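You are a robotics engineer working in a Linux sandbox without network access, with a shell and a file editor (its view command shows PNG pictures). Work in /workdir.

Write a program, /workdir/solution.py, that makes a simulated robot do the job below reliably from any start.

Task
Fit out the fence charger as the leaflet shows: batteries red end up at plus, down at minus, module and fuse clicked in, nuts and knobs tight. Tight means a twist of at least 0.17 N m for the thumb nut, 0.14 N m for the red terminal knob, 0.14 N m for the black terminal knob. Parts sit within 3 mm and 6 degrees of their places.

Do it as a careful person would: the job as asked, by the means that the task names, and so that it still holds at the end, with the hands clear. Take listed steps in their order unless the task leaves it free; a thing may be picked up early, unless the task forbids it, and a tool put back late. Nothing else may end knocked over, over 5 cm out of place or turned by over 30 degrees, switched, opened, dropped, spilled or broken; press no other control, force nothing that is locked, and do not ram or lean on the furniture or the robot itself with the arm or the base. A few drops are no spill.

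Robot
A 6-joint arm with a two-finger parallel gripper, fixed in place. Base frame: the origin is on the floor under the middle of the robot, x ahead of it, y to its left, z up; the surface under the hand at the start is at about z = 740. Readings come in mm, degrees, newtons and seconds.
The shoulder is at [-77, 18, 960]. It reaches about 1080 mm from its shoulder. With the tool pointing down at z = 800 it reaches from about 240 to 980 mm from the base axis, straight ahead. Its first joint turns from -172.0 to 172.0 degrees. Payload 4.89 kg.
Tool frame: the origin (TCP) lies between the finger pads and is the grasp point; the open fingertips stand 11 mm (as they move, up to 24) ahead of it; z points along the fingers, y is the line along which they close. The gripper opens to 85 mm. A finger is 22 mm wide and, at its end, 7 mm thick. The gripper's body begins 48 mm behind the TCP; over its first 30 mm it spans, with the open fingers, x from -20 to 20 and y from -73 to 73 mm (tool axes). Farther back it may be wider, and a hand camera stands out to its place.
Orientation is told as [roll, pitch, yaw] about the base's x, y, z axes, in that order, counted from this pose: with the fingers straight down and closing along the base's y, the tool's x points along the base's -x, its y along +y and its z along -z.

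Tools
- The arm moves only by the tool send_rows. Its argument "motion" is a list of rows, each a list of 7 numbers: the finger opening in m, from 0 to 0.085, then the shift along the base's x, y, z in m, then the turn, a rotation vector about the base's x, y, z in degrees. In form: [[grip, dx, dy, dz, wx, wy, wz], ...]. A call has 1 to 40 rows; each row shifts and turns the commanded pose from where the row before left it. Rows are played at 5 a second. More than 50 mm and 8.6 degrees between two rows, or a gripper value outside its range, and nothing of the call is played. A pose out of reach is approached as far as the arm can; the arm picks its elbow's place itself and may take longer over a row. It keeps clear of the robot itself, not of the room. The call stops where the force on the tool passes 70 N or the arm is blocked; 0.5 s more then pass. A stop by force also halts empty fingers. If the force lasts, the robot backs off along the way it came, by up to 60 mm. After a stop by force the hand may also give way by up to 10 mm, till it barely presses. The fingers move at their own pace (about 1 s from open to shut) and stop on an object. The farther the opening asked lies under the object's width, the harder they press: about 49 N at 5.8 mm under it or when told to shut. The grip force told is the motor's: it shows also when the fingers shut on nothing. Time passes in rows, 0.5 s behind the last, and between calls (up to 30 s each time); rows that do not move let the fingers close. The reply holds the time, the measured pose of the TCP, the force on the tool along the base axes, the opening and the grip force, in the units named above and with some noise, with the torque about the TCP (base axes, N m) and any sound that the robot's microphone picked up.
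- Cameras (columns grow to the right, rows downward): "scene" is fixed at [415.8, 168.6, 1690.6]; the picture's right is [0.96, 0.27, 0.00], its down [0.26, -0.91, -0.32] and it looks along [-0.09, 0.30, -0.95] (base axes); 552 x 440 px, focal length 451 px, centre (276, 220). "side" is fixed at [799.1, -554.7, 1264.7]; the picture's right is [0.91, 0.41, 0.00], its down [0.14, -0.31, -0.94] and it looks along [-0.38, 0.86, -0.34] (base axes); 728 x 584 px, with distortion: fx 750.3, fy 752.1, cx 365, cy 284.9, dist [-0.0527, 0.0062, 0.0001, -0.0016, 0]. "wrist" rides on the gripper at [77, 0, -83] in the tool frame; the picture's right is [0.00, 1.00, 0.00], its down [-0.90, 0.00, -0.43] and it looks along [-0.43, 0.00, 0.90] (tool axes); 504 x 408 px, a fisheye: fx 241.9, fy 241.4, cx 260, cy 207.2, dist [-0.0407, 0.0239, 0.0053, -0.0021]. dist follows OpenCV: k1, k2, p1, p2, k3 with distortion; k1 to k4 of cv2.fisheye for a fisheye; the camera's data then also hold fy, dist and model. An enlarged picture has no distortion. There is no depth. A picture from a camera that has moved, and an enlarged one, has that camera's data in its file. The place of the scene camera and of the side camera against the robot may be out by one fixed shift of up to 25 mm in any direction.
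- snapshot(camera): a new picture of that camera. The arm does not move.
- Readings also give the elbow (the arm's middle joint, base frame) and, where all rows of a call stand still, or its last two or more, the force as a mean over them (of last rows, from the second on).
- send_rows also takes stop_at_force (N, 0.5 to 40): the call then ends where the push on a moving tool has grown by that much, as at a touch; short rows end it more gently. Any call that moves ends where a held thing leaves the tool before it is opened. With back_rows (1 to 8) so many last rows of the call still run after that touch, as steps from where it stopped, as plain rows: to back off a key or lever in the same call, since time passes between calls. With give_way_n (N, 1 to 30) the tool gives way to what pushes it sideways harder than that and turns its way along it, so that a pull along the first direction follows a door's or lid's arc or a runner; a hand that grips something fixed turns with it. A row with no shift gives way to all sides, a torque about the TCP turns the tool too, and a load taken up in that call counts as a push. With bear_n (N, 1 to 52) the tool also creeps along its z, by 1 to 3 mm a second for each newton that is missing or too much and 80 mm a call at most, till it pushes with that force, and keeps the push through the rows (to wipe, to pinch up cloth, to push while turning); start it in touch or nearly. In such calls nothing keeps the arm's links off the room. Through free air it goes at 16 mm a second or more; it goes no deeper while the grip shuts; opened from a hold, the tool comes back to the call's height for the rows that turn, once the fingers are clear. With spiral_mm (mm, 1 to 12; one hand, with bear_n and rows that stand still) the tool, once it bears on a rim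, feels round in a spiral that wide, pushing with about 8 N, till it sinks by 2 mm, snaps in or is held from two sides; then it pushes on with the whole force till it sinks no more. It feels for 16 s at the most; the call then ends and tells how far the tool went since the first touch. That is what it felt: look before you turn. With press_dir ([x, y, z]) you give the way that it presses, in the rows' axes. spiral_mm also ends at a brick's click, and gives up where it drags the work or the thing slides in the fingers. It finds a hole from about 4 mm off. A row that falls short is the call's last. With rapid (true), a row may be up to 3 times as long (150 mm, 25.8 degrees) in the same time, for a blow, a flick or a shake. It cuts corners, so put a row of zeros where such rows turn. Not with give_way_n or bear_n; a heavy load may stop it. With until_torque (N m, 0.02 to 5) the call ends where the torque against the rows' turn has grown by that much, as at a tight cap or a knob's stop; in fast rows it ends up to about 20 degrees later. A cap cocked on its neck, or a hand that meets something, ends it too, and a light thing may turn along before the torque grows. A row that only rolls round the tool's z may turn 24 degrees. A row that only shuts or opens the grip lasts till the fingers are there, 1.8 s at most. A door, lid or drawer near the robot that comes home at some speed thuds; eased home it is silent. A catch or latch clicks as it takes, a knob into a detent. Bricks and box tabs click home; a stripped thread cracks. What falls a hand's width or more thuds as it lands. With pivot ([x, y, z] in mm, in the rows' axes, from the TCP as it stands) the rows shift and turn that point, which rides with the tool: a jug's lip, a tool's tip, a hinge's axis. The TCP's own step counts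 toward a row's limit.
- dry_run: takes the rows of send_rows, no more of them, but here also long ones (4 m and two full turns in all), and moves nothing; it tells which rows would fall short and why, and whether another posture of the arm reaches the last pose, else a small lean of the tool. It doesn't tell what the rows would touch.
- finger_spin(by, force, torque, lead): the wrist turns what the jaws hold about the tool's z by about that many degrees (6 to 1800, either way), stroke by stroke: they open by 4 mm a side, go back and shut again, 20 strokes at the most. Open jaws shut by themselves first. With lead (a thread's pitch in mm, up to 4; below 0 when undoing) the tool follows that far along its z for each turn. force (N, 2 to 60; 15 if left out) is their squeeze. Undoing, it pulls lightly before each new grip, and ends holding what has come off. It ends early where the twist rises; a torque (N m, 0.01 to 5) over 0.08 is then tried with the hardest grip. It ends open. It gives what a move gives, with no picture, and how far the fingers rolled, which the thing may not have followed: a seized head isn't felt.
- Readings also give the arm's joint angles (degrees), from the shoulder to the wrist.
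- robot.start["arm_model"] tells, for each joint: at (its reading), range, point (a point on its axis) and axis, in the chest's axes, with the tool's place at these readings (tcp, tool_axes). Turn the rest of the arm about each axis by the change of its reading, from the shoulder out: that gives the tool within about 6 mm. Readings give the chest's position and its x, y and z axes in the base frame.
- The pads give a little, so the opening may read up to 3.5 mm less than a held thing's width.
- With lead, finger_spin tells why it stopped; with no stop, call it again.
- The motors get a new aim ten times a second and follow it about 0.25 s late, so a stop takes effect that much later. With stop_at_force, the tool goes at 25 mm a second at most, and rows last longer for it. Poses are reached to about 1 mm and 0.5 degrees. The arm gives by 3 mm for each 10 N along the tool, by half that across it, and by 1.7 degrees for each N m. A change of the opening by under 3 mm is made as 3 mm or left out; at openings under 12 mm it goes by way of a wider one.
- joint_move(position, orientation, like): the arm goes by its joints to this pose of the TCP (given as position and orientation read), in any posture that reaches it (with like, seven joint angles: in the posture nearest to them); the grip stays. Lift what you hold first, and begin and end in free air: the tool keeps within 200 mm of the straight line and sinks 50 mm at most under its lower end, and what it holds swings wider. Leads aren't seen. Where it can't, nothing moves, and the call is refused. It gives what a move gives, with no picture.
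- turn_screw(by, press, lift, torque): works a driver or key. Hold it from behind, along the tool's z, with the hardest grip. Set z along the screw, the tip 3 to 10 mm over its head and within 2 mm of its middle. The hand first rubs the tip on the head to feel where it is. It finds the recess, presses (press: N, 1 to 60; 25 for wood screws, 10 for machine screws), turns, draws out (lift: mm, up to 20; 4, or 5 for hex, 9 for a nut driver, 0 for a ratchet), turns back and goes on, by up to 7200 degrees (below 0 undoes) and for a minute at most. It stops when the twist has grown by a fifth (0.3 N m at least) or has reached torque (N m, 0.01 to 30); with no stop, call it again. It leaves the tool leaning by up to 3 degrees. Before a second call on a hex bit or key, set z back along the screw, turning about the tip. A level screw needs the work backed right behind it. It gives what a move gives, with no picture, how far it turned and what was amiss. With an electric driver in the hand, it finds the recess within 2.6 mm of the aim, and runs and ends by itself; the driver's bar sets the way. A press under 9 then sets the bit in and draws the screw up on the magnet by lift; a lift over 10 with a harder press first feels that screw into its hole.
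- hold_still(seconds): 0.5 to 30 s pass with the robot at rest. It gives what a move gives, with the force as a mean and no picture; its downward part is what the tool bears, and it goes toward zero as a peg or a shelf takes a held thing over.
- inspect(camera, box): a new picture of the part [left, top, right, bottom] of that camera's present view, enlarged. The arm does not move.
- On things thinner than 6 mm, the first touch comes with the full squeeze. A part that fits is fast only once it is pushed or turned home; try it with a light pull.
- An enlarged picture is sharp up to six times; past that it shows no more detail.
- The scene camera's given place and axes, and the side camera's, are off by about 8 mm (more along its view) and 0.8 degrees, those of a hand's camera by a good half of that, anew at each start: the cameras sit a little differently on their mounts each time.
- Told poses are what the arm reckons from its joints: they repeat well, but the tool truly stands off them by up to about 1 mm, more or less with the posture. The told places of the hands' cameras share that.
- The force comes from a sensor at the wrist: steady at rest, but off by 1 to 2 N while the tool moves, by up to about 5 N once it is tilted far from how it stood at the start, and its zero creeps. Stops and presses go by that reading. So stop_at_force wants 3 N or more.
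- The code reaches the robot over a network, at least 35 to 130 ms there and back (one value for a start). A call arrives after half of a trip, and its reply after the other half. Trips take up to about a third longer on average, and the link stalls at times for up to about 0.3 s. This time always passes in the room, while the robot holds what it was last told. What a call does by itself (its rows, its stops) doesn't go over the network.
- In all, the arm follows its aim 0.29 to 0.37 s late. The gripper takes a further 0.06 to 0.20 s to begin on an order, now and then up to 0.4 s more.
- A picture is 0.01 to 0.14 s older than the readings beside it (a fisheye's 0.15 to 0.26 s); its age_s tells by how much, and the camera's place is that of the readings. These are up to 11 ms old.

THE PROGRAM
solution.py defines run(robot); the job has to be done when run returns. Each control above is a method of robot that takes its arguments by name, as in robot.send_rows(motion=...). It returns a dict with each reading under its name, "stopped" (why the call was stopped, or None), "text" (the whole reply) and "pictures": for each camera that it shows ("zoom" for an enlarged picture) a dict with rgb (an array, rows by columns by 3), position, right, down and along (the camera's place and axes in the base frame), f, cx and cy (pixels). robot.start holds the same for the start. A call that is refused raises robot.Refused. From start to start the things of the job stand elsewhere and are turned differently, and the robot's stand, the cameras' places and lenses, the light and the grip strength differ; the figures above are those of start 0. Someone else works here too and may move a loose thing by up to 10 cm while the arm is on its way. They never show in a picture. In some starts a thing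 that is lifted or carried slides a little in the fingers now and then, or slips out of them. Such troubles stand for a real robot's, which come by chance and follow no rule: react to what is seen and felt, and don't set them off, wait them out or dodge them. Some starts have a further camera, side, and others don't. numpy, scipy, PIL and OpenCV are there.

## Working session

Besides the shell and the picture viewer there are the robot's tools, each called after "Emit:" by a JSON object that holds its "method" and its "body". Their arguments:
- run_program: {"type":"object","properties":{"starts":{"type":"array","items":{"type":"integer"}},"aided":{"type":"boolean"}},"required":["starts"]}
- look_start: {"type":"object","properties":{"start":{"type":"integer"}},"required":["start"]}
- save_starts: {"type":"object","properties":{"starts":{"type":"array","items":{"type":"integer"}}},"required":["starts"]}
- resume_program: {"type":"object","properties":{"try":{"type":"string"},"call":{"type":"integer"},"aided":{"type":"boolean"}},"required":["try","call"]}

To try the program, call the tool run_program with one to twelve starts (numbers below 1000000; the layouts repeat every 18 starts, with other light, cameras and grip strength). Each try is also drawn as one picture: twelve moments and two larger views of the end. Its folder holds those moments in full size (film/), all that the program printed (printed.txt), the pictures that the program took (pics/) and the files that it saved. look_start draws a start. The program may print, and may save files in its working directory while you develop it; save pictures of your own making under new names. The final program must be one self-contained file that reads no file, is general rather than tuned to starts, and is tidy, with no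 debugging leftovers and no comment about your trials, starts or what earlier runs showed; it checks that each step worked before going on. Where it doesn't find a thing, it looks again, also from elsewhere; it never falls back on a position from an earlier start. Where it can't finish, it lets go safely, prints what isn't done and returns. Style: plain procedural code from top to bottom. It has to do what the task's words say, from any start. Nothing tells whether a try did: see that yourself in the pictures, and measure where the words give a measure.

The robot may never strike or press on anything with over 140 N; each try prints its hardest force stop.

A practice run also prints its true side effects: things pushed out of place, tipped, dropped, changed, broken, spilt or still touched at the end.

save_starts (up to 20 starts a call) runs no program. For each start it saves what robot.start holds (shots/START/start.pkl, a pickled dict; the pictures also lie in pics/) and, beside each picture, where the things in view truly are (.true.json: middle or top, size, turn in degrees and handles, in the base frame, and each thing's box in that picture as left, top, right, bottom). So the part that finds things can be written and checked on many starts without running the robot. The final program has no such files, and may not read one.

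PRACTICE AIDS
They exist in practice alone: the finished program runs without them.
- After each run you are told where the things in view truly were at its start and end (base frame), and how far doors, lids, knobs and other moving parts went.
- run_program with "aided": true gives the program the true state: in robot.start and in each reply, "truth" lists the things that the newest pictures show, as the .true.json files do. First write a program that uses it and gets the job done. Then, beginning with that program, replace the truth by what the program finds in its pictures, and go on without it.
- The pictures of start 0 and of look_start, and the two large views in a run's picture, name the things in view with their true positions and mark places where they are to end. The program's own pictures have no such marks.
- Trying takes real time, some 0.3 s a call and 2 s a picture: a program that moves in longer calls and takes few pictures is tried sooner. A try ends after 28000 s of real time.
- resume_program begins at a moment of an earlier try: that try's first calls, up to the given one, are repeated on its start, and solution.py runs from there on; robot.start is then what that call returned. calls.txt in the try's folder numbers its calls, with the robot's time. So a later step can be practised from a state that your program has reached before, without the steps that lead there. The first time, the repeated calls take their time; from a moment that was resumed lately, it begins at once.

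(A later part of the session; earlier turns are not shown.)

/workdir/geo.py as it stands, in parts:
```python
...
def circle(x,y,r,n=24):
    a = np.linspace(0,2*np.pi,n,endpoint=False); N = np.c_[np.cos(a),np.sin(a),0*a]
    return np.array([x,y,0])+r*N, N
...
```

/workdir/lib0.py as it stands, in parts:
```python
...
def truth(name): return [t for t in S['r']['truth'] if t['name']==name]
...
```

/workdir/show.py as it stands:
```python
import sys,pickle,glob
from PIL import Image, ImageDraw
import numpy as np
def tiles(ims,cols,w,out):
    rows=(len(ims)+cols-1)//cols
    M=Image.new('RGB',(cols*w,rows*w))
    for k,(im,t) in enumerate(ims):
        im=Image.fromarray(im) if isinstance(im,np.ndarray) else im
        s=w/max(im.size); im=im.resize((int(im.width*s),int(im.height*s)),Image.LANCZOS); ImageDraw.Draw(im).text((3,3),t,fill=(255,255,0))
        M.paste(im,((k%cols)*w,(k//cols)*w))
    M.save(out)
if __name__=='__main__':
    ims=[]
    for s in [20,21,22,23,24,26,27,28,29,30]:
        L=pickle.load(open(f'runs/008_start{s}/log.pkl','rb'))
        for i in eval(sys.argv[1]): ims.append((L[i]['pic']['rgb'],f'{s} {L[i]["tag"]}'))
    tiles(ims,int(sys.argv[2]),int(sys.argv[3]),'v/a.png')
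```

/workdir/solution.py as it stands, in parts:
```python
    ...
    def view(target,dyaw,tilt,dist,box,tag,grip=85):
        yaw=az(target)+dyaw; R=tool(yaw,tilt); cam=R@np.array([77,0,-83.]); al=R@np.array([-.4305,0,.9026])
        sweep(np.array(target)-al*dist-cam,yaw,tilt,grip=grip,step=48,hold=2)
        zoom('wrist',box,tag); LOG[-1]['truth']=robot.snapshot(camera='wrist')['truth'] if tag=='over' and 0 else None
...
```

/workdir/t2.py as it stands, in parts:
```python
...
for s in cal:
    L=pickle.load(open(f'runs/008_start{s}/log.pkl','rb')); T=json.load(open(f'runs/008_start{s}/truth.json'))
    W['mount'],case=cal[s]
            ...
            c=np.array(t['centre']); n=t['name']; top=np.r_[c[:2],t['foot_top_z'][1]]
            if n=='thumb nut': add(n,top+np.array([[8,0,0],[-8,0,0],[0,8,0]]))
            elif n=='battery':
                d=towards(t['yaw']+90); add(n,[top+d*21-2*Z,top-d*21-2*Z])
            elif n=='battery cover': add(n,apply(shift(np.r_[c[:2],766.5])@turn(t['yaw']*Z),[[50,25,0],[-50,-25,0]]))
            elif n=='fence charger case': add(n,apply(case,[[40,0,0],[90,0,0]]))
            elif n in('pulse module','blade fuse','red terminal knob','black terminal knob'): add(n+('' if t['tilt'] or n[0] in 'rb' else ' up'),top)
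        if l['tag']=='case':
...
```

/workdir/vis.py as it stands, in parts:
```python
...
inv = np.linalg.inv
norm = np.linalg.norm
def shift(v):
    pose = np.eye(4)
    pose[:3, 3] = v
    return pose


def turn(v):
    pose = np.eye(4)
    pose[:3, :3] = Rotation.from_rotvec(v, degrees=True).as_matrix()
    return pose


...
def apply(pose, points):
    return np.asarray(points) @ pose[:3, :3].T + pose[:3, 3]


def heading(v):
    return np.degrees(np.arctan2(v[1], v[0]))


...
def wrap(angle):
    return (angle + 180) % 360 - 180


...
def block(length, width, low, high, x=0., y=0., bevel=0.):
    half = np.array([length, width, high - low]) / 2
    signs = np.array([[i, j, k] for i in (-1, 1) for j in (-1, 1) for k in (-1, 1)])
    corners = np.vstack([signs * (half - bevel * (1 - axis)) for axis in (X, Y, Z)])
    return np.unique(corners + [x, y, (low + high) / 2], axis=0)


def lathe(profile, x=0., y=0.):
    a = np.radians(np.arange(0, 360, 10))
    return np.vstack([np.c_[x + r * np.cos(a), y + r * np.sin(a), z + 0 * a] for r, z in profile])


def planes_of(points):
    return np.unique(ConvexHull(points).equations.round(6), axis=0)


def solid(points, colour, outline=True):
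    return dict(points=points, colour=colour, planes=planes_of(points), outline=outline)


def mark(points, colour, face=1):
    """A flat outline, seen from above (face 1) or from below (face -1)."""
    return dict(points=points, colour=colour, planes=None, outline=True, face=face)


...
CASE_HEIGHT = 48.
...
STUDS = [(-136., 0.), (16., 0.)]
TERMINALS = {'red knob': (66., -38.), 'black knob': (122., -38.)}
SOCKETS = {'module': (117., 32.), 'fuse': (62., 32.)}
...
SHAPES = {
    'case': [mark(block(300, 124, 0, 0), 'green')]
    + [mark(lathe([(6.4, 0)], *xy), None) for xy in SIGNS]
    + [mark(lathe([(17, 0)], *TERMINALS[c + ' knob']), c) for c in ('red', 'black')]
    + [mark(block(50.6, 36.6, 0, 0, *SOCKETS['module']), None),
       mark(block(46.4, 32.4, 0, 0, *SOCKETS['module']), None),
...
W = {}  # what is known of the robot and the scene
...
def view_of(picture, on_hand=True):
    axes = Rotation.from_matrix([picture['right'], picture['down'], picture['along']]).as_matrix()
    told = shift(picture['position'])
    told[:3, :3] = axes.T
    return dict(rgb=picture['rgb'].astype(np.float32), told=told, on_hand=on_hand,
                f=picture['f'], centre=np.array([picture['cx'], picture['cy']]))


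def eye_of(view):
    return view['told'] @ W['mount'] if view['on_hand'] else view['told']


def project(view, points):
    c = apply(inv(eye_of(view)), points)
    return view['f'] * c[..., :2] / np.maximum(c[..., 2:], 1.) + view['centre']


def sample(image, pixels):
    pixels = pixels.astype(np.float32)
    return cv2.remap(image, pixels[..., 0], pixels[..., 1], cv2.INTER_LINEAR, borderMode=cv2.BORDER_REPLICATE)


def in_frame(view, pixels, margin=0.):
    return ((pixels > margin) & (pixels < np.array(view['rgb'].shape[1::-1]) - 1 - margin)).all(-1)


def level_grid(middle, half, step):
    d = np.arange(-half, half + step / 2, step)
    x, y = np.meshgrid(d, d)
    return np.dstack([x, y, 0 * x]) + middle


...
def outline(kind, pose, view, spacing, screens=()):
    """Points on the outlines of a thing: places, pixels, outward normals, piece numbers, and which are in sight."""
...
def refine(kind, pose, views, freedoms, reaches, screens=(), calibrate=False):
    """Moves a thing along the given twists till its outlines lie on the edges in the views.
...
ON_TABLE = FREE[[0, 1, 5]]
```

```bash
cd /workdir; cat > t3.py <<'E'
from vis import *
import pickle
from show import tiles
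from PIL import Image
ims=[]
for s in (2,5,17,11):
  for cam in ('side','scene'):
    st=pickle.load(open(f'shots/{s}/start.pkl','rb')); p=st['pictures'][cam]
    T=shift(st['position'])@turn(180*Y)
    M=np.array([p['right'],p['down'],p['along']])
    def pr(P): return cv2.projectPoints((apply(T,P)-p['position'])@M.T,np.zeros(3),np.zeros(3),np.array([[p['f'],0,p['cx']],[0,p['f'],p['cy']],[0,0,1]]),np.array(p.get('dist',np.zeros(5))))[0][:,0]
    c=pr([[30,0,-80.]])[0]; h=110 if cam=='side' else 100; k=4
    im=cv2.warpAffine(p['rgb'],np.array([[k,0,-k*(c[0]-h)],[0,k,-k*(c[1]-h)]]),(2*h*k,2*h*k),flags=cv2.INTER_CUBIC)
    for P,col in ((block(56,50,-125,-68,x=82),(255,0,0)),(lathe([(42,-78),(42,-142)]),(0,255,0)),(block(40,146,-78,-48),(0,255,255)),(block(22,100,-26,11),(255,255,0))):
        u=((pr(P)-c+h)*k).astype(np.int32); cv2.polylines(im,[cv2.convexHull(u)],True,col,1)
    ims.append((im,f'{s} {cam}'))
tiles(ims,4,450,'v/a.png')
E
python3 t3.py; grep -h "commanded pose" runs/00[457]_start0/*.txt | cut -c1-400 | grep -o "stopped in.*" | sort | uniq | head -5
```

```text
stopped in row 11: the force on the tool changed by as much as was asked; the commanded pose now lies on the row's line, as far along as the tool got {'stopped in row 11': "the force on the tool changed by as much as was asked; the commanded pose now lies on the row's line, as far alo
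stopped in row 12: the force on the tool changed by as much as was asked; the commanded pose now lies on the row's line, as far along as the tool got {'stopped in row 12': "the force on the tool changed by as much as was asked; the commanded pose now lies on the row's line, as far along
stopped in row 16: the force on the tool changed by as much as was asked; the commanded pose now lies on the row's line, as far along as the tool got {'stopped in row 16': "the force on the tool changed by as much as was asked; the commanded pose now lies on the row's line, as far alo
stopped in row 4: the held thing left the tool; the commanded pose is now the measured one {'stopped in row 4': 'the held thing left the tool; the commanded pose is now the measured one'}
```

View /workdir/v/a.png

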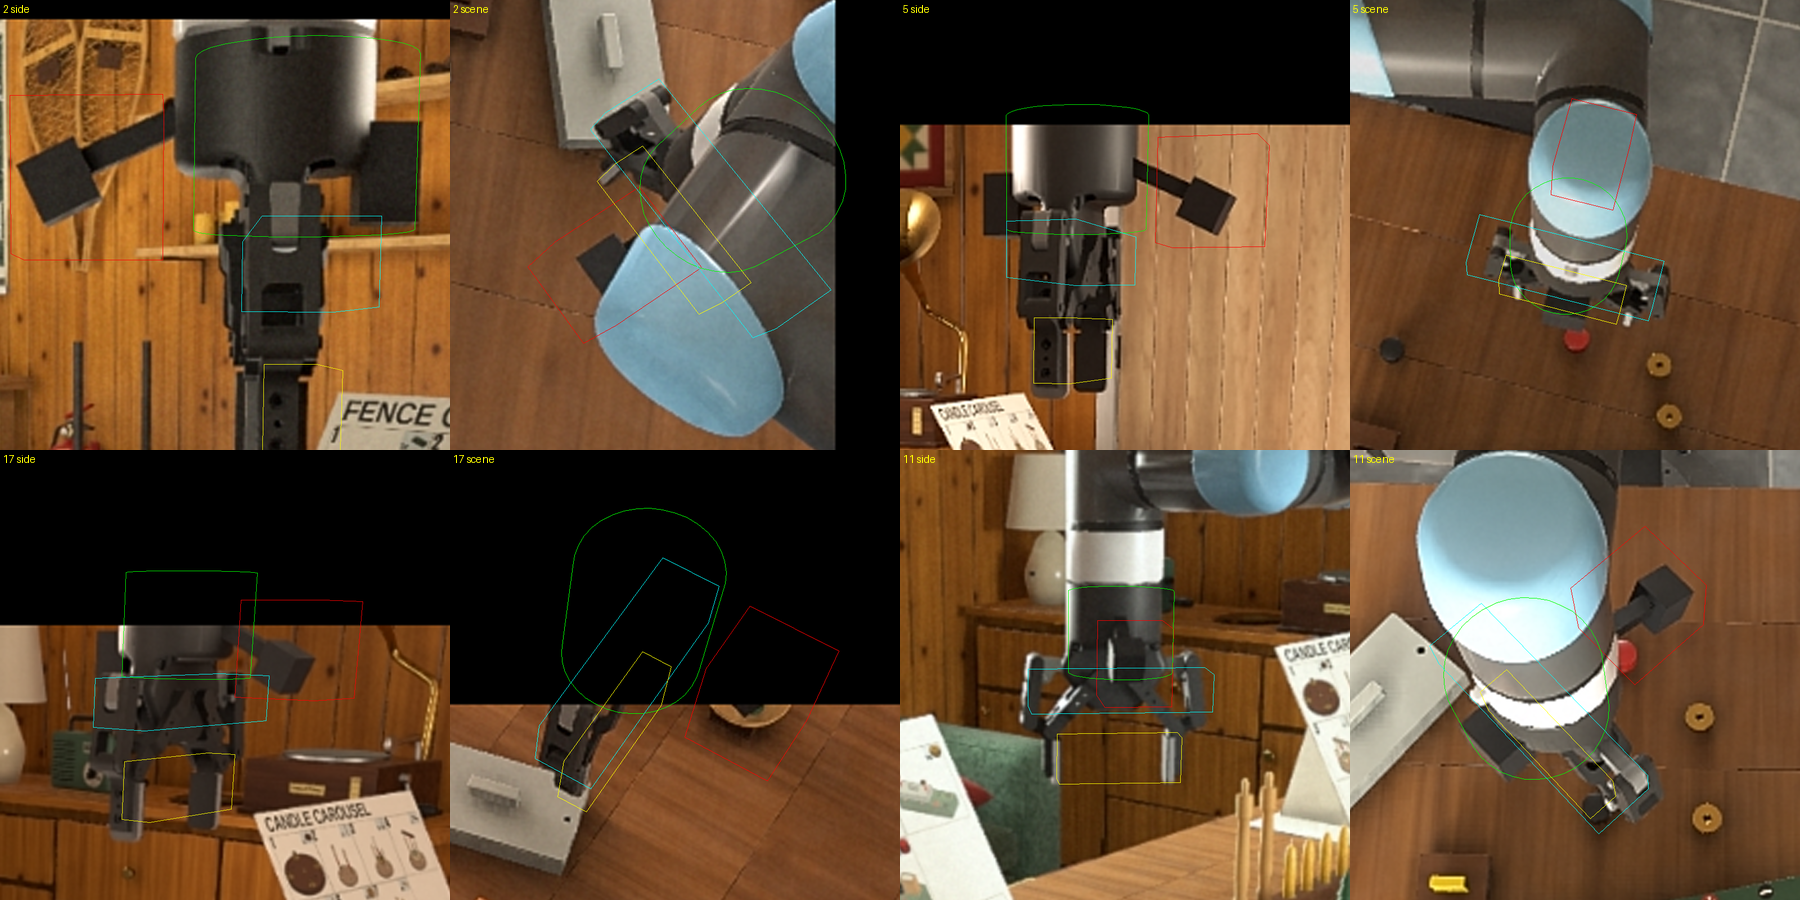

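```bash
cd /workdir; cat >> vis.py <<'E'


# ------------------------------------------------------------------ finding things

# Ranges of log(red / green), log(blue / green) and log(green), counted from the table's wood.
COLOURS = {
    'wood': [(-.05, .05), (-.08, .15), (-.7, .6)],
    'brown': [(-.02, .15), (.06, .2), (-1.2, -.25)],
    'green': [(-.8, -.52), (.05, .22), (-1., .5)],
    'blue': [(-.85, -.48), (.54, 1.), (-.8, .8)],
    'red': [(.35, 1.), (.15, .42), (-1., .5)],
    'brass': [(-.2, -.07), (-.45, -.2), (.15, 1.)],
    'orange': [(.12, .35), (-.5, -.16), (-.4, .8)],
    'yellow': [(-.42, -.19), (-1.6, -.42), (.1, 1.3)],
    'black': [(-.42, -.24), (.28, .48), (-1.6, -.1)],
    'grey': [(-.44, -.28), (.27, .46), (.25, 1.4)],
}
UPRIGHT, ON_SIDE, UPTURNED = np.eye(4), turn(90 * X), turn(180 * X)
ON_EDGE = turn(90 * Y)
# For each kind: the colour and width of the patch that gives it away, and how it may rest
# (orientation, height of its origin over the table, the turn after which it looks the same).
PATCHES = {
    'battery': ('blue', 28), 'cover': ('grey', 80), 'nut': ('brass', 20), 'module': ('orange', 34),
    'fuse': ('yellow', 14), 'red knob': ('red', 20), 'black knob': ('black', 18), 'holder': ('brown', 45),
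}
KNOB_RESTS = [(UPRIGHT, 0, 0), (ON_SIDE, 12.5, 360)]
RESTS = {
    'battery': [(ON_SIDE, 22, 360), (ON_SIDE, 16.5, 360), (UPRIGHT, 0, 0), (UPTURNED, 61.5, 0)],
    'cover': [(UPRIGHT, 0, 180)],
    'nut': [(UPRIGHT, 0, 0)],
    'module': [(ON_SIDE, 15, 360), (UPRIGHT, 6, 180), (ON_EDGE, 22, 360), (UPTURNED, 48, 180)],
    'fuse': [(ON_SIDE, 4.5, 360), (UPRIGHT, 6, 180)],
    'red knob': KNOB_RESTS, 'black knob': KNOB_RESTS,
    'holder': [(UPRIGHT, 0, 180)],
}
CARD_WIDTH, CARD_DEPTH, CARD_HEIGHT = 420., 193., 265.
CARD_FACE = np.array([[x, y, z] for x in (-CARD_WIDTH / 2, CARD_WIDTH / 2)
                      for y, z in ((0, 0), (CARD_DEPTH / 2, CARD_HEIGHT))])
SHAPES['leaflet'] = [solid(np.vstack([CARD_FACE, CARD_FACE[::2] + CARD_DEPTH * Y]), 'grey', False),
                     mark(CARD_FACE, 'grey')]


def colour_map(view, name):
    """How well each pixel matches a colour, from 0 to 1."""
    if 'tones' not in view:
        rgb = cv2.GaussianBlur(view['rgb'], (0, 0), 1.)
        r, g, b = np.log(rgb + 6).transpose(2, 0, 1)
        tones = np.dstack([r - g, b - g, g])
        wood = (abs(tones[..., 0] - .42) < .14) & (abs(tones[..., 1] + .48) < .2) & (rgb[..., 0] < 245)
        if wood.mean() > .2 or 'wood' not in W:
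            W['wood'] = np.median(tones[wood], axis=0) if wood.any() else np.array([.39, -.44, 4.5], np.float32)
        view['tones'], view['clipped'] = tones - W['wood'], rgb > 246
    if name not in view:
        low, high = np.array(COLOURS[name], np.float32).T
        under, over = np.maximum(low - view['tones'], 0), np.maximum(view['tones'] - high, 0)
        if name in ('orange', 'yellow', 'red'):
            under[..., 0] *= np.where(view['clipped'][..., 0], .2, 1)
            over[..., 1] *= np.where(view['clipped'][..., 1], .2, 1)
        view[name] = np.exp(-(((under + over) / np.float32([.06, .08, .15])) ** 2).sum(2))
    return view[name]


def scale_at(view, point):
    """Pixels per mm."""
    return view['f'] / max(apply(inv(eye_of(view)), point)[2], 1.)


def match(kind, pose, view, margin, shifts, screens=()):
    """For each shift of the thing, how well its colours fill its outline and end there."""
    places, pixels, normals, numbers, seen = outline(kind, pose, view, 6, screens)
    if len(places) < 8:
        return np.zeros(len(shifts))
    middle = places.mean(0)
    moved = pixels + (project(view, middle + shifts) - project(view, middle))[:, None]
    across = normals * max(1.5, margin * scale_at(view, middle))
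    total, count = np.zeros(len(shifts)), 0
    for number, piece in enumerate(SHAPES[kind]):
        use = (numbers == number) & seen
        if piece['colour'] and use.any():
            inner, outer = moved[:, use] - across[use], moved[:, use] + across[use]
            likeness = colour_map(view, piece['colour'])
            contrast = np.clip(norm(sample(view['rgb'], inner) - sample(view['rgb'], outer), axis=2) / 40, 0, 1)
            total += (contrast * (.25 + .75 * sample(likeness, inner)) * (1 - .7 * sample(likeness, outer))).sum(1)
            count += use.sum()
    return total / max(count, 1) * min(1, seen.mean() / .6)


def size_of(kind):
    return np.ptp(np.vstack([piece['points'] for piece in SHAPES[kind]]), axis=0).max()


def middle_of(kind, pose):
    return apply(pose, SHAPES[kind][0]['points'].mean(0))


def best_match(kind, poses, view, reach, screens=(), margin=None):
    """The best of these poses, each tried within reach of its place, then fitted to the edges."""
    margin = margin or np.clip(size_of(kind) / 14, 1.8, 7)
    shifts = level_grid(np.zeros(3), margin * np.ceil(reach / margin), margin).reshape(-1, 3)
    scores = np.array([match(kind, pose, view, margin, shifts, screens) for pose in poses])
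    i, k = np.unravel_index(scores.argmax(), scores.shape)
    pose = shift(shifts[k]) @ poses[i]
    if scores[i, k] < .2:
        return pose, 0.
    wide = max(3., 1.2 * margin * scale_at(view, pose[:3, 3]))
    pose, support = refine(kind, pose, [view], ON_TABLE, (wide, wide, max(2.5, wide / 2), 2.5), screens)
    return pose, np.sqrt(support * match(kind, pose, view, 1.8, np.zeros((1, 3)), screens)[0])


def on_level(view, pixel, height):
    eye = eye_of(view)
    ray = eye[:3, :3] @ np.r_[(pixel - view['centre']) / view['f'], 1]
    return eye[:3, 3] + ray * (height - eye[2, 3]) / ray[2]


def identify(kind, view, pixel, reach, screens=()):
    """The likeliest resting pose of a thing seen about this pixel, and its score."""
    results = []
    for orientation, height, period in RESTS[kind]:
        rest = shift((W['table'] + height) * Z) @ orientation
        middle = middle_of(kind, rest)
        place = on_level(view, pixel, middle[2])
        poses = [shift(place) @ turn(yaw * Z) @ shift(-middle) @ rest for yaw in range(0, max(period, 1), 12)]
        results.append(best_match(kind, poses, view, reach, screens))
    return max(results, key=lambda result: result[1])


def body_planes(kind, pose):
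    return [piece['planes'] @ inv(pose) for piece in SHAPES[kind] if piece['planes'] is not None]


def covered(view, point_sets):
    """A mask of the pixels that these convex bodies take up."""
    mask = np.zeros(view['rgb'].shape[:2], np.uint8)
    for points in point_sets:
        pixels = np.clip(project(view, points), -1e4, 1e4).astype(np.int32)
        cv2.fillConvexPoly(mask, cv2.convexHull(pixels), 1)
    return mask > 0


def patches(view, kind, ignore):
    """The pixels at which patches of the kind's colour stand out, clearest first."""
    colour, width = PATCHES[kind]
    ground = on_level(view, np.array(view['rgb'].shape[1::-1]) / 2, W['table'])
    size = max(3, int(width * scale_at(view, ground)))
    share = cv2.blur(colour_map(view, colour) * ~ignore, (size, size))
    share = cv2.GaussianBlur(share, (0, 0), size / 6)
    found = []
    while len(found) < 9 and share.max() > .22:
        row, column = np.unravel_index(share.argmax(), share.shape)
        found.append(np.array([column, row], float))
        cv2.circle(share, (int(column), int(row)), int(1.25 * max(size, 20 * scale_at(view, ground))), 0, -1)
    return found


def green_patch(view):
    """Middle, heading and area of the largest green patch at the height of the case's top."""
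    middle = on_level(view, np.array(view['rgb'].shape[1::-1]) / 2, W['table'] + CASE_HEIGHT)
    grid = level_grid(middle, 750, 3.)
    pixels = project(view, grid)
    green = ((sample(colour_map(view, 'green'), pixels) > .4) & in_frame(view, pixels)).astype(np.uint8)
    green = cv2.morphologyEx(green, cv2.MORPH_CLOSE, np.ones((3, 3), np.uint8))
    rims = cv2.findContours(green, cv2.RETR_EXTERNAL, cv2.CHAIN_APPROX_SIMPLE)[0]
    if not rims:
        return middle, 0., 0.
    rim = max(rims, key=cv2.contourArea)
    (x, y), (a, b), angle = cv2.minAreaRect(rim)
    return grid[0, 0] + [3 * x, 3 * y, 0], angle + 90 * (b > a), 9 * cv2.contourArea(rim)


def case_in(view, screens=()):
    middle, yaw, area = green_patch(view)
    if area < 15000:
        return None, 0.
    poses = [shift(middle) @ turn((yaw + flip + extra) * Z) for flip in (0, 180) for extra in range(-9, 10, 3)]
    results = [best_match('case', half, view, 24, screens, 4.) for half in (poses[:7], poses[7:])]
    return max(results, key=lambda result: result[1])


def leaflet_in(view, case, screens=()):
    """Looks for the leaflet's front beyond the case."""
    along = case[:3, 0] * np.sign(case[:2, 1] @ case[:2, 3])
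    start = shift(case[:3, 3] - CASE_HEIGHT * Z + 170 * np.cross(Z, along)) @ turn(heading(along) * Z)
    return best_match('leaflet', [start @ turn(yaw * Z) for yaw in np.arange(-30, 31, 2.5)], view, 130, screens, 5.)
E
cat > t4.py <<'E'
from vis import *
import pickle,json,time,sys
from show import tiles
cal=pickle.load(open('cal.pkl','rb'))
def draw(im,v,kind,pose,col=(0,255,255),screens=()):
    _,u,_,_,seen=outline(kind,pose,v,3,screens)
    for q in u[seen]: cv2.circle(im,tuple(np.round(q*4).astype(int)),2,col,-1,shift=2)
def fingers(l):
    T=shift(l['p']); T[:3,:3]=l['R']; g=l['gap']/2
    return [apply(T,block(22,14,-30,11,y=s*(g+7))) for s in(-1,1)]+[apply(T,block(40,34,-55,-26,y=s*(g+15))) for s in(-1,1)]
if __name__=='__main__':
  for s in range(18):
    st=pickle.load(open(f'shots/{s}/start.pkl','rb')); W.clear(); W['table']=740
    v=view_of(st['pictures']['scene'],False); m,y,a=green_patch(v)
    J=json.load(open(f'shots/{s}/pics/000_scene.true.json')); c=[t for t in (J if isinstance(J,list) else J['things']) if 'case' in t['name']]
    print(s,(m-c[0]['centre']).round(0)[:2] if c else m,int(a),end='; ')
  print()
  ims=[]
  for s in cal:
    L=pickle.load(open(f'runs/008_start{s}/log.pkl','rb')); W.clear(); W['table']=740; W['mount']=np.eye(4); case=cal[s][1]
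    o=[]
    for l in L[:4]+L[5:6]:
        v=view_of(l['pic']); p,sc=case_in(v,[planes_of(f) for f in fingers(l)]); o.append((round(norm((p-case)[:2,3]),1),round(wrap(heading(p[:3,0])-heading(case[:3,0])),1),round(sc,2)) if p is not None else None)
    W['mount']=cal[s][0]; W['table']=case[2,3]-48
    l=L[3]; v=view_of(l['pic']); t=time.time(); p,sc=leaflet_in(v,case,[planes_of(f) for f in fingers(l)]); print(s,np.array(o).tolist(),p[:2,3].round(0),round(heading(p[:3,0]),1),round(sc,2),round(time.time()-t,1))
    im=l['pic']['rgb'].copy(); draw(im,v,'leaflet',p,(255,0,255)); ims.append((im,str(s)))
  tiles(ims,6,300,'v/a.png')
E
python3 t4.py
```

```text
0 [-24. -21.] 34015; 1 [ 9. -6.] 28647; 2 [ 1. -2.] 37449; 3 [-12.  10.] 36940; 4 [ 4. 12.] 37462; 5 [-1. 15.] 31603; 6 [  3. -13.] 35496; 7 [4. 3.] 36976; 8 [ -3. -10.] 35158; 9 [-3. 28.] 36234; 10 [-13.   7.] 36495; 11 [-16.   9.] 31707; 12 [-12.  -1.] 34344; 13 [12. -1.] 37800; 14 [  6. -38.] 36508; 15 [7. 2.] 35937; 16 [ 9. -5.] 36927; 17 [ 8. -3.] 35964; 
19 [[1.5, -0.0, 0.5], [4.7, -0.0, 0.42], [3.4, 0.0, 0.47], [4.8, -1.7, 0.36], [5.9, -0.2, 0.53]] [448. 738.] -36.2 0.25 0.3
20 [[5.5, 0.2, 0.71], [3.1, 0.0, 0.7], [3.8, 0.0, 0.69], [5.6, -0.0, 0.57], [4.4, -0.0, 0.63]] [531. 721.] -45.2 0.46 0.3
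21 [[2.9, -0.3, 0.91], [2.9, -0.3, 0.92], [2.8, -0.3, 0.92], [2.5, -0.5, 0.66], [4.1, -0.2, 0.65]] [544. 819.] -8.9 0.18 0.2
22 [[2.1, 0.3, 0.47], [3.9, 0.1, 0.45], [1.3, 0.2, 0.46], [2.5, 1.0, 0.54], [1.3, 1.3, 0.56]] [487. 859.] -73.2 0.22 0.2
23 [[5.6, -0.6, 0.64], [2.8, -0.3, 0.67], [6.9, -0.1, 0.66], [6.4, -0.5, 0.7], [5.4, -0.4, 0.67]] [775. 215.] -86.2 0.36 0.2
24 [[2.6, 0.5, 0.88], [3.4, 0.4, 0.92], [2.8, 0.4, 0.91], [3.8, 0.5, 0.75], [2.8, 0.4, 0.65]] [751. 160.] -99.6 0.2 0.2
26 [[5.7, -0.2, 0.69], [3.5, 0.2, 0.73], [6.1, 0.2, 0.72], [5.4, -0.0, 0.62], [5.6, 0.7, 0.48]] [451. 701.] -40.8 0.45 0.2
27 [[2.5, -0.9, 0.53], [1.3, -1.1, 0.5], [3.3, -1.1, 0.48], [11.5, 6.4, 0.28], [3.0, -0.3, 0.59]] [665. 825.] -23.6 0.11 0.2
28 [[8.9, -0.0, 0.86], [8.4, -0.1, 0.89], [8.4, -0.1, 0.91], [8.3, -0.1, 0.7], [11.3, 0.0, 0.6]] [474. 652.] -51.3 0.45 0.2
29 [[2.6, 0.0, 0.84], [3.5, -0.0, 0.89], [2.3, -0.1, 0.85], [2.6, -0.0, 0.71], [2.7, -0.0, 0.69]] [598. 800.] -9.4 0.11 0.2
30 [[2.8, 0.1, 0.69], [2.4, 0.1, 0.69], [4.1, 0.1, 0.72], [3.7, -0.0, 0.58], [1.2, -0.4, 0.6]] [518. 702.] -43.3 0.59 0.2
```

View /workdir/v/a.png

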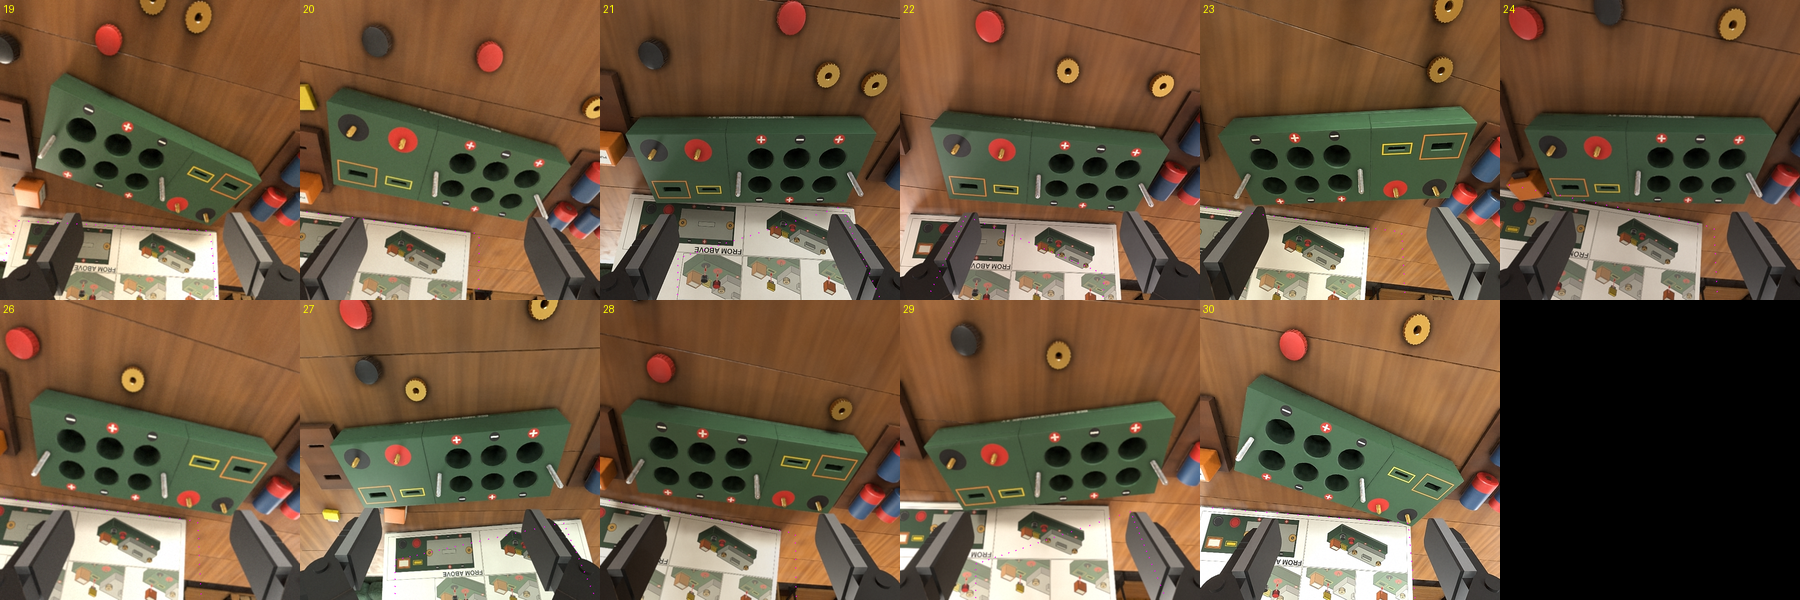

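```bash
cd /workdir; python3 - <<'E'
s=open('vis.py').read()
s=s.replace("""    middle = places.mean(0)
    moved = pixels + (project(view, middle + shifts) - project(view, middle))[:, None]
    across = normals * max(1.5, margin * scale_at(view, middle))
""","""    moved = project(view, places + shifts[:, None])
    across = normals * max(1.5, margin * scale_at(view, places.mean(0)))
""").replace("""    places, pixels, normals, numbers, seen = outline(kind, pose, view, 6, screens)
    if len""","""    places, _, normals, numbers, seen = outline(kind, pose, view, 6, screens)
    if len""")
open('vis.py','w').write(s)
E
cat > t5.py <<'E'
from t4 import *
N={'battery':'battery','cover':'battery cover','nut':'thumb nut','module':'pulse module','fuse':'blade fuse','red knob':'red terminal knob','black knob':'black terminal knob'}
H={'battery':30.75,'cover':21.25,'nut':7,'module':24,'fuse':16,'red knob':11,'black knob':11,'holder':0}
ims=[]; good={}; bad={}
for s in cal:
    L=pickle.load(open(f'runs/008_start{s}/log.pkl','rb')); T=json.load(open(f'runs/008_start{s}/truth.json')); W.clear(); W['mount'],case=cal[s]; W['table']=case[2,3]-48
    for l in L[4:7]:
        t0=time.time(); v=view_of(l['pic']); F=fingers(l); box=apply(case,block(300,124,-48,0))
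        ign=covered(v,F+[box]); scr=[planes_of(f) for f in F+[box]]; im=l['pic']['rgb'].copy()
        for kind in PATCHES:
            for px in patches(v,kind,ign):
                p,sc=identify(kind,v,px,PATCHES[kind][1]*.35+3,scr)
                c=apply(p,[0,0,H[kind]]); e=min([norm(c-t['centre']) for t in T if t['name']==N.get(kind)]+[999])
                (good if e<4 else bad).setdefault(kind,[]).append((round(sc,2),round(e,1),s))
                if sc>.55: draw(im,v,kind,p,(0,255,255) if e<4 else (255,0,255))
        ims.append((im,f'{s} {time.time()-t0:.1f}s'))
for k in PATCHES:
    g=sorted(good.get(k,[])); b=sorted(bad.get(k,[]))[::-1]
    print(k,len(g),np.array(g[:6]).tolist(),np.median([x[0] for x in g]) if g else 0,'| bad',len(b),np.array(b[:7]).tolist())
pickle.dump(ims,open('v/ims.pkl','wb')); tiles(ims[:12],4,480,'v/a.png')
E
time python3 t5.py
```

```text
battery 54 [[0.65, 1.3, 30.0], [0.72, 0.5, 30.0], [0.74, 1.0, 29.0], [0.75, 1.1, 19.0], [0.75, 2.2, 20.0], [0.76, 1.5, 27.0]] 0.835 | bad 72 [[0.91, 7.3, 23.0], [0.9, 5.9, 30.0], [0.9, 5.6, 22.0], [0.87, 10.0, 20.0], [0.87, 8.8, 29.0], [0.86, 7.5, 26.0], [0.86, 7.5, 23.0]]
cover 24 [[0.86, 0.9, 22.0], [0.86, 0.9, 22.0], [0.88, 3.4, 24.0], [0.88, 3.4, 24.0], [0.93, 0.2, 30.0], [0.94, 2.7, 27.0]] 0.975 | bad 272 [[0.77, 596.8, 19.0], [0.77, 16.7, 28.0], [0.73, 571.9, 30.0], [0.67, 402.3, 30.0], [0.66, 586.9, 22.0], [0.65, 605.6, 21.0], [0.63, 446.3, 29.0]]
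nut 53 [[0.88, 1.1, 26.0], [0.88, 1.5, 20.0], [0.91, 1.2, 19.0], [0.92, 0.9, 29.0], [0.92, 1.6, 26.0], [0.93, 1.0, 19.0]] 0.98 | bad 24 [[0.98, 4.3, 21.0], [0.97, 4.3, 21.0], [0.94, 5.2, 24.0], [0.94, 5.2, 24.0], [0.9, 4.7, 23.0], [0.9, 4.6, 23.0], [0.79, 5.0, 27.0]]
module 18 [[0.53, 2.7, 27.0], [0.6, 0.7, 23.0], [0.61, 1.3, 22.0], [0.61, 1.6, 23.0], [0.63, 1.7, 22.0], [0.64, 1.6, 28.0]] 0.705 | bad 6 [[0.66, 29.5, 27.0], [0.56, 9.9, 24.0], [0.48, 4.7, 19.0], [0.46, 5.8, 19.0], [0.35, 15.9, 29.0], [0.0, 417.9, 29.0]]
fuse 31 [[0.71, 0.5, 29.0], [0.72, 2.2, 24.0], [0.77, 0.6, 30.0], [0.81, 0.8, 22.0], [0.81, 0.8, 30.0], [0.81, 0.8, 30.0]] 0.9 | bad 15 [[0.58, 329.8, 22.0], [0.54, 595.1, 29.0], [0.53, 21.9, 26.0], [0.46, 541.9, 30.0], [0.46, 29.0, 21.0], [0.45, 256.7, 29.0], [0.44, 307.7, 24.0]]
red knob 37 [[0.58, 2.9, 20.0], [0.71, 2.7, 29.0], [0.72, 3.1, 24.0], [0.73, 2.6, 30.0], [0.76, 2.2, 30.0], [0.78, 1.8, 28.0]] 0.9 | bad 199 [[0.95, 4.3, 21.0], [0.92, 4.1, 24.0], [0.91, 466.9, 27.0], [0.88, 513.7, 24.0], [0.87, 457.8, 23.0], [0.87, 420.3, 22.0], [0.86, 531.2, 26.0]]
black knob 15 [[0.62, 2.5, 24.0], [0.64, 2.9, 26.0], [0.66, 1.9, 26.0], [0.66, 2.7, 20.0], [0.67, 2.3, 29.0], [0.68, 2.9, 21.0]] 0.72 | bad 278 [[0.81, 4.2, 21.0], [0.74, 483.5, 29.0], [0.73, 4.6, 23.0], [0.69, 250.7, 21.0], [0.67, 411.9, 23.0], [0.66, 306.9, 23.0], [0.66, 4.9, 27.0]]
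holder 0 [] 0 | bad 297 [[0.56, 999.0, 19.0], [0.51, 999.0, 22.0], [0.49, 999.0, 27.0], [0.49, 999.0, 21.0], [0.48, 999.0, 19.0], [0.46, 999.0, 30.0], [0.46, 999.0, 22.0]]
real	0m34.683s
user	0m34.690s
sys	0m0.172s
```

View /workdir/v/a.png

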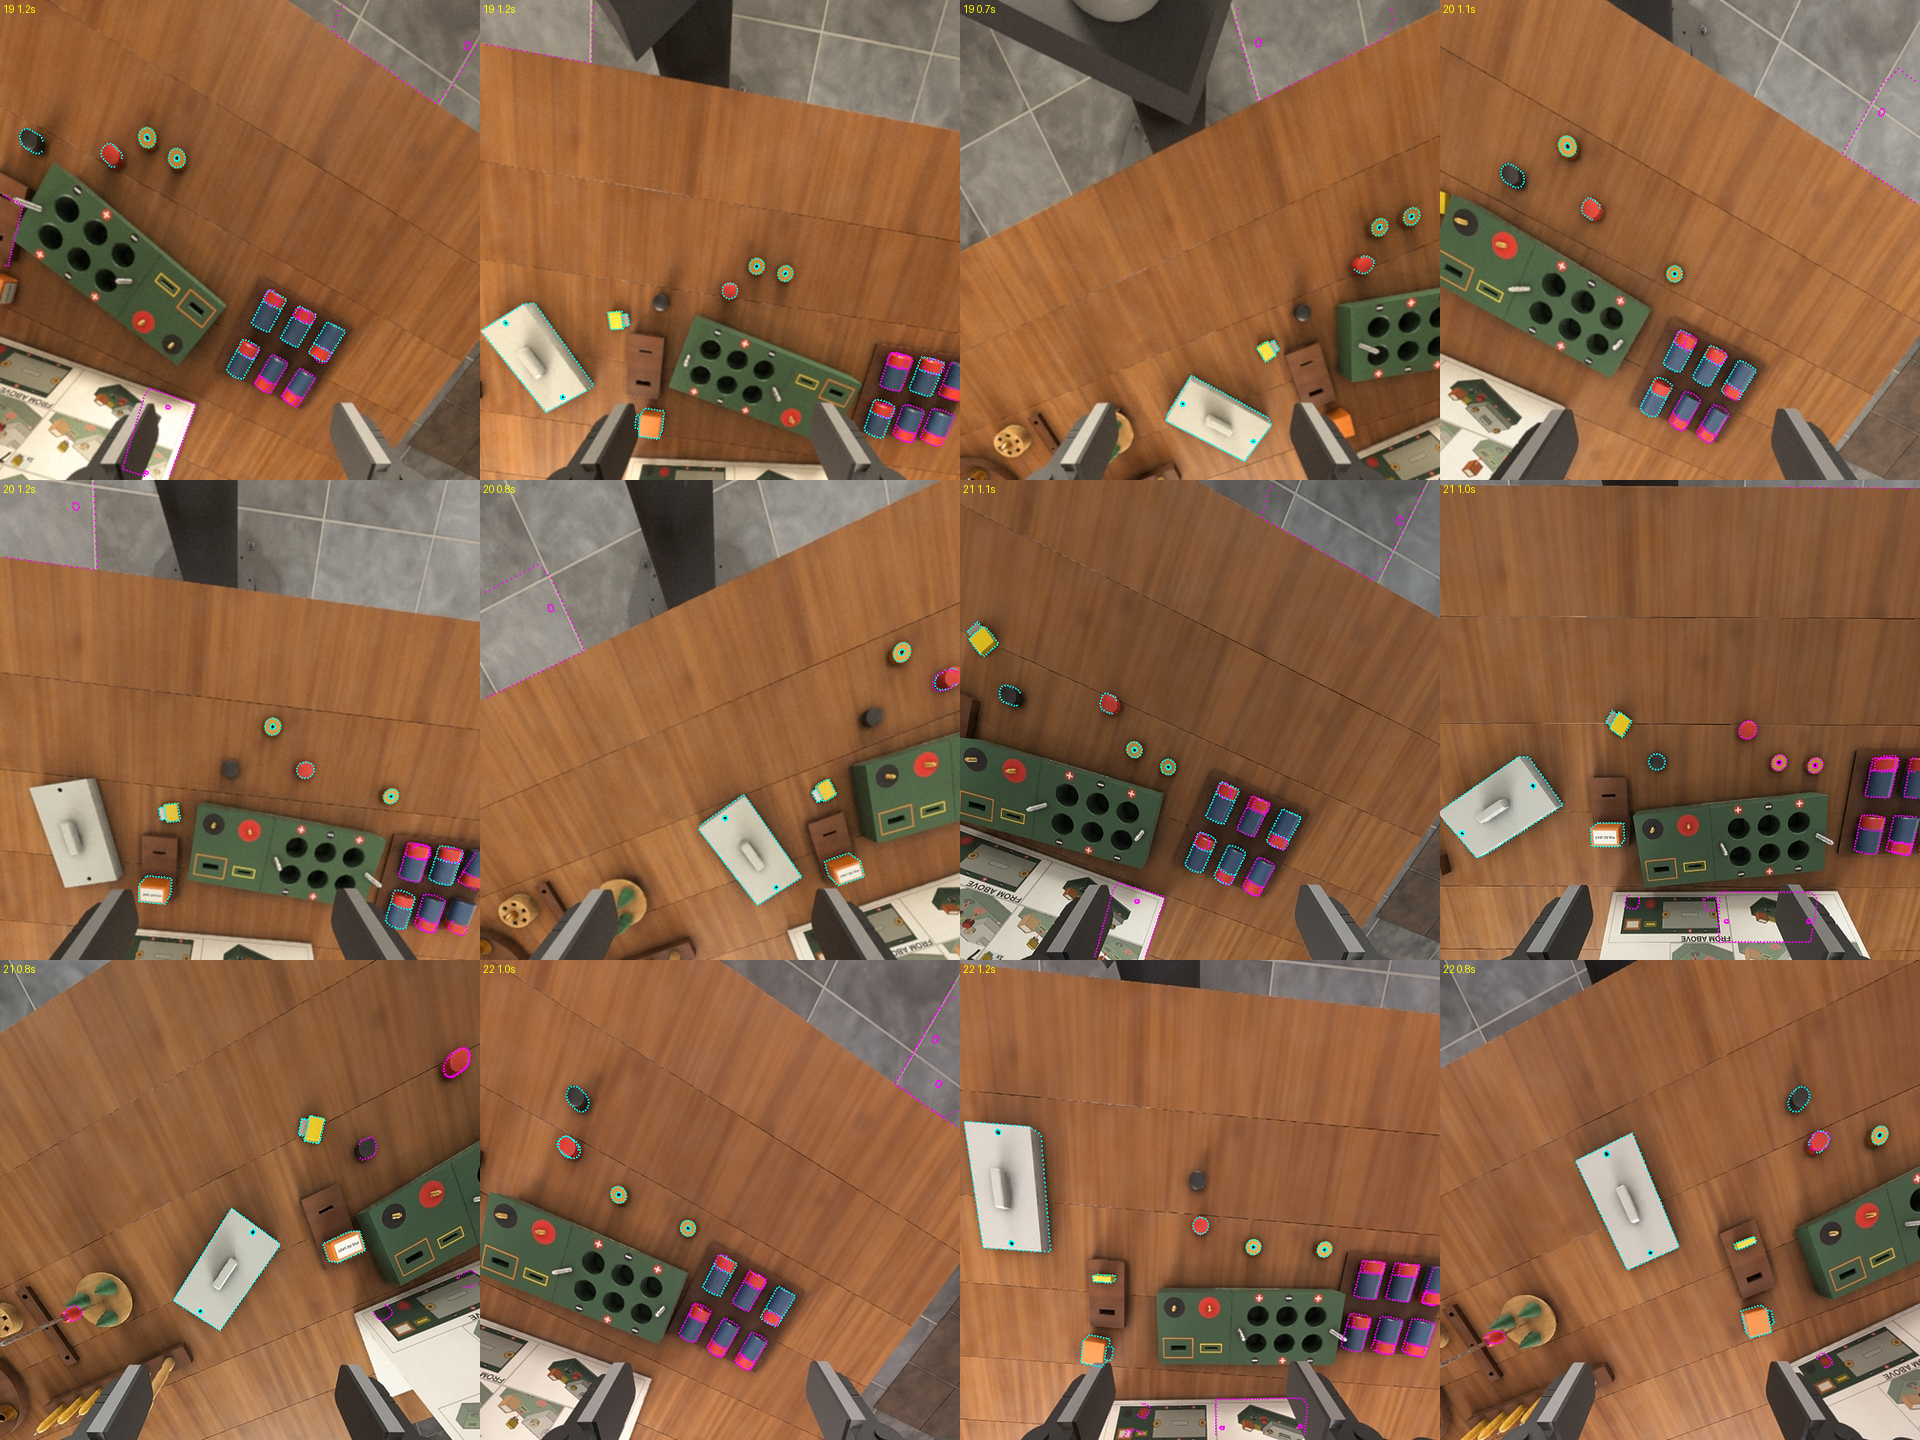

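```bash
cd /workdir; cat > t6.py <<'E'
from t4 import *
N={'battery':'battery','cover':'battery cover','nut':'thumb nut','module':'pulse module','fuse':'blade fuse','red knob':'red terminal knob','black knob':'black terminal knob'}
K={v:k for k,v in N.items()}
H={'battery':30.75,'cover':21.25,'nut':7,'module':24,'fuse':16,'red knob':11,'black knob':11,'holder':0}
ims=[];R={}
for s in cal:
    L=pickle.load(open(f'runs/008_start{s}/log.pkl','rb')); T=json.load(open(f'runs/008_start{s}/truth.json')); W.clear(); W['mount'],case=cal[s]; W['table']=case[2,3]-48
    colour_map(view_of(L[0]['pic']),'wood')
    for l in L[8:]:
        kind=K[l['tag']]; v=view_of(l['pic']); scr=[planes_of(f) for f in fingers(l)]
        ts=[t for t in T if t['name']==l['tag']]; t=min(ts,key=lambda t:norm(project(v,np.array(t['centre']))-252))
        p,sc=identify(kind,v,project(v,np.array(t['centre'])+[2,2,0]),8,scr)
        p2,su=refine(kind,p,[v],FREE[[0,1,2,5]],(3,3,2),scr)
        R.setdefault(kind,[]).append(np.r_[apply(p,[0,0,H[kind]])-t['centre'],sc,p2[2,3]-p[2,3],su])
        im=l['pic']['rgb'].copy(); draw(im,v,kind,p); ims.append((im[100:404,100:404] if kind not in('cover','battery') else im,f'{s} {sc:.2f}'))
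np.set_printoptions(linewidth=200,suppress=True)
for k,r in R.items(): print(k); print(np.array(r).round(1).T[[0,1,2,4]]); print(np.array(r)[:,3].round(2))
ims=ims[:14]
for s in (19,23,22):
    L=pickle.load(open(f'runs/008_start{s}/log.pkl','rb')); W['mount'],case=cal[s]; W['table']=case[2,3]-48
    v=view_of(L[1]['pic']); c=apply(case,[np.sign(case[:2,1]@case[:2,3])*205,0,-32]); G=level_grid(c,90,.25)
    im=sample(v['rgb'],project(v,(G-c)@turn((-45 if s!=23 else -90)*Z)[:3,:3].T+c)).astype(np.uint8); im[::40]//=2; im[:,::40]//=2
    ims.append((im,'h'))
tiles(ims,6,320,'v/a.png')
E
python3 t6.py
```

```text
cover
[[ 0.4  0.3 -0.8  0.7 -0.9 -0.3 -0.5  0.1 -0.7 -0.2 -0. ]
 [ 0.2 -0.5 -0.4  0.1 -0.5  0.3  2.4  0.6  0.5 -0.8  0.4]
 [-0.5 -1.2  1.6  0.3  0.6 -0.8  0.5  0.9 -0.4  0.7 -0.2]
 [ 0.7  0.5  0.5  0.5  0.2  0.6  0.4  0.6  0.5  0.9  0.1]]
[0.99 1.   1.   1.   1.   1.   0.97 1.   0.99 0.98 1.  ]
module
[[ 0.6  0.4 -0.2  0.4 -0.   0.1 -0.4 -0.4 -1.5  0.1  0.4]
 [ 0.7 -0.8 -0.6  1.  -0.4  0.7  1.9  0.1  0.2 -0.5  1.1]
 [-0.8 -1.4  1.4  0.   0.4 -1.1  0.3  0.6 -0.7  0.5 -0.4]
 [-0.3 -1.9 -1.5 -1.  -1.3 -1.3 -1.4 -0.7 -1.5 -1.8 -1.5]]
[0.83 0.73 0.79 0.84 0.78 0.78 0.84 0.83 0.83 0.75 0.82]
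fuse
[[ 0.2 -0.4 -1.2 -0.  -0.3  0.4 -0.3  0.5 -1.5  0.2  0. ]
 [ 0.9  0.   0.   0.7 -1.6  1.   2.3  0.6 -0.1 -0.8  0.8]
 [-0.3 -0.9  1.9  0.   0.9 -0.6  0.8  1.1 -0.2  0.5  0.1]
 [-1.  -1.1 -1.9 -1.4 -1.4 -2.3 -2.1 -1.  -2.9 -1.3 -2.2]]
[0.87 0.88 0.93 0.7  0.93 0.89 0.97 0.93 0.9  0.8  0.91]
black knob
[[ 1.2  0.9  0.2  1.2  0.5  1.   0.2  1.2 -0.2  0.9  0.9]
 [ 1.   1.3  0.6  1.7 -0.7  0.8  2.8  1.4  0.9  0.1  1.4]
 [-0.8 -1.4  1.4  0.   1.9 -1.1  0.3  0.6 -0.7  0.5 -0.4]
 [10.2  8.9  9.1  9.4  1.4  8.1  8.   8.5  9.2  9.3  8. ]]
[0.54 0.61 0.59 0.59 0.57 0.61 0.65 0.6  0.56 0.63 0.67]
red knob
[[-0.1  0.1 -0.1  1.6 -0.9  1.3  0.6  1.4  0.5  0.6  0.8]
 [-0.9  1.4  0.8  2.1 -0.6  1.2  3.2  1.3  2.2  0.5  1.2]
 [-0.8 -1.4  2.9  0.   0.4 -1.1  0.3  0.6  0.8  0.5 -0.4]
 [15.1  8.2  2.9  7.7 12.6  9.4 10.3  9.6  4.3 12.3  8.6]]
[0.56 0.64 0.64 0.71 0.52 0.65 0.63 0.64 0.56 0.64 0.66]
nut
[[ 0.6 -1.1 -1.5 -0.3 -0.8 -0.3 -1.3 -0.3 -1.8 -0.3 -0.3]
 [-0.2 -0.4 -0.6 -0.2 -0.1  1.3  1.2 -0.1 -0.1 -0.7  0.5]
 [-0.8 -1.4  1.4  0.   0.4 -1.1  0.3  0.6 -0.7  0.5 -0.4]
 [10.7  9.2  9.3 10.3 10.6  9.9 10.2 10.4 10.7 10.3 10. ]]
[0.66 0.7  0.69 0.7  0.71 0.69 0.67 0.7  0.67 0.69 0.71]
battery
[[ 0.1  1.6 -0.4  0.4  0.8  2.3 -0.7 -0.5 -0.6 -0.1  1.4]
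 [ 0.3  0.9 -0.6  0.5 -0.   1.1  2.  -0.1  0.6 -0.8  1.4]
 [-0.8 -1.4  1.4  0.   0.4 -1.1  0.3  0.6 -0.7  0.5 -0.4]
 [-1.1 -0.2 -1.5 -1.2 -0.8 -0.1 -0.5 -1.4 -0.7 -0.4 -0.8]]
[0.81 0.79 0.79 0.85 0.8  0.84 0.82 0.84 0.83 0.82 0.81]
```

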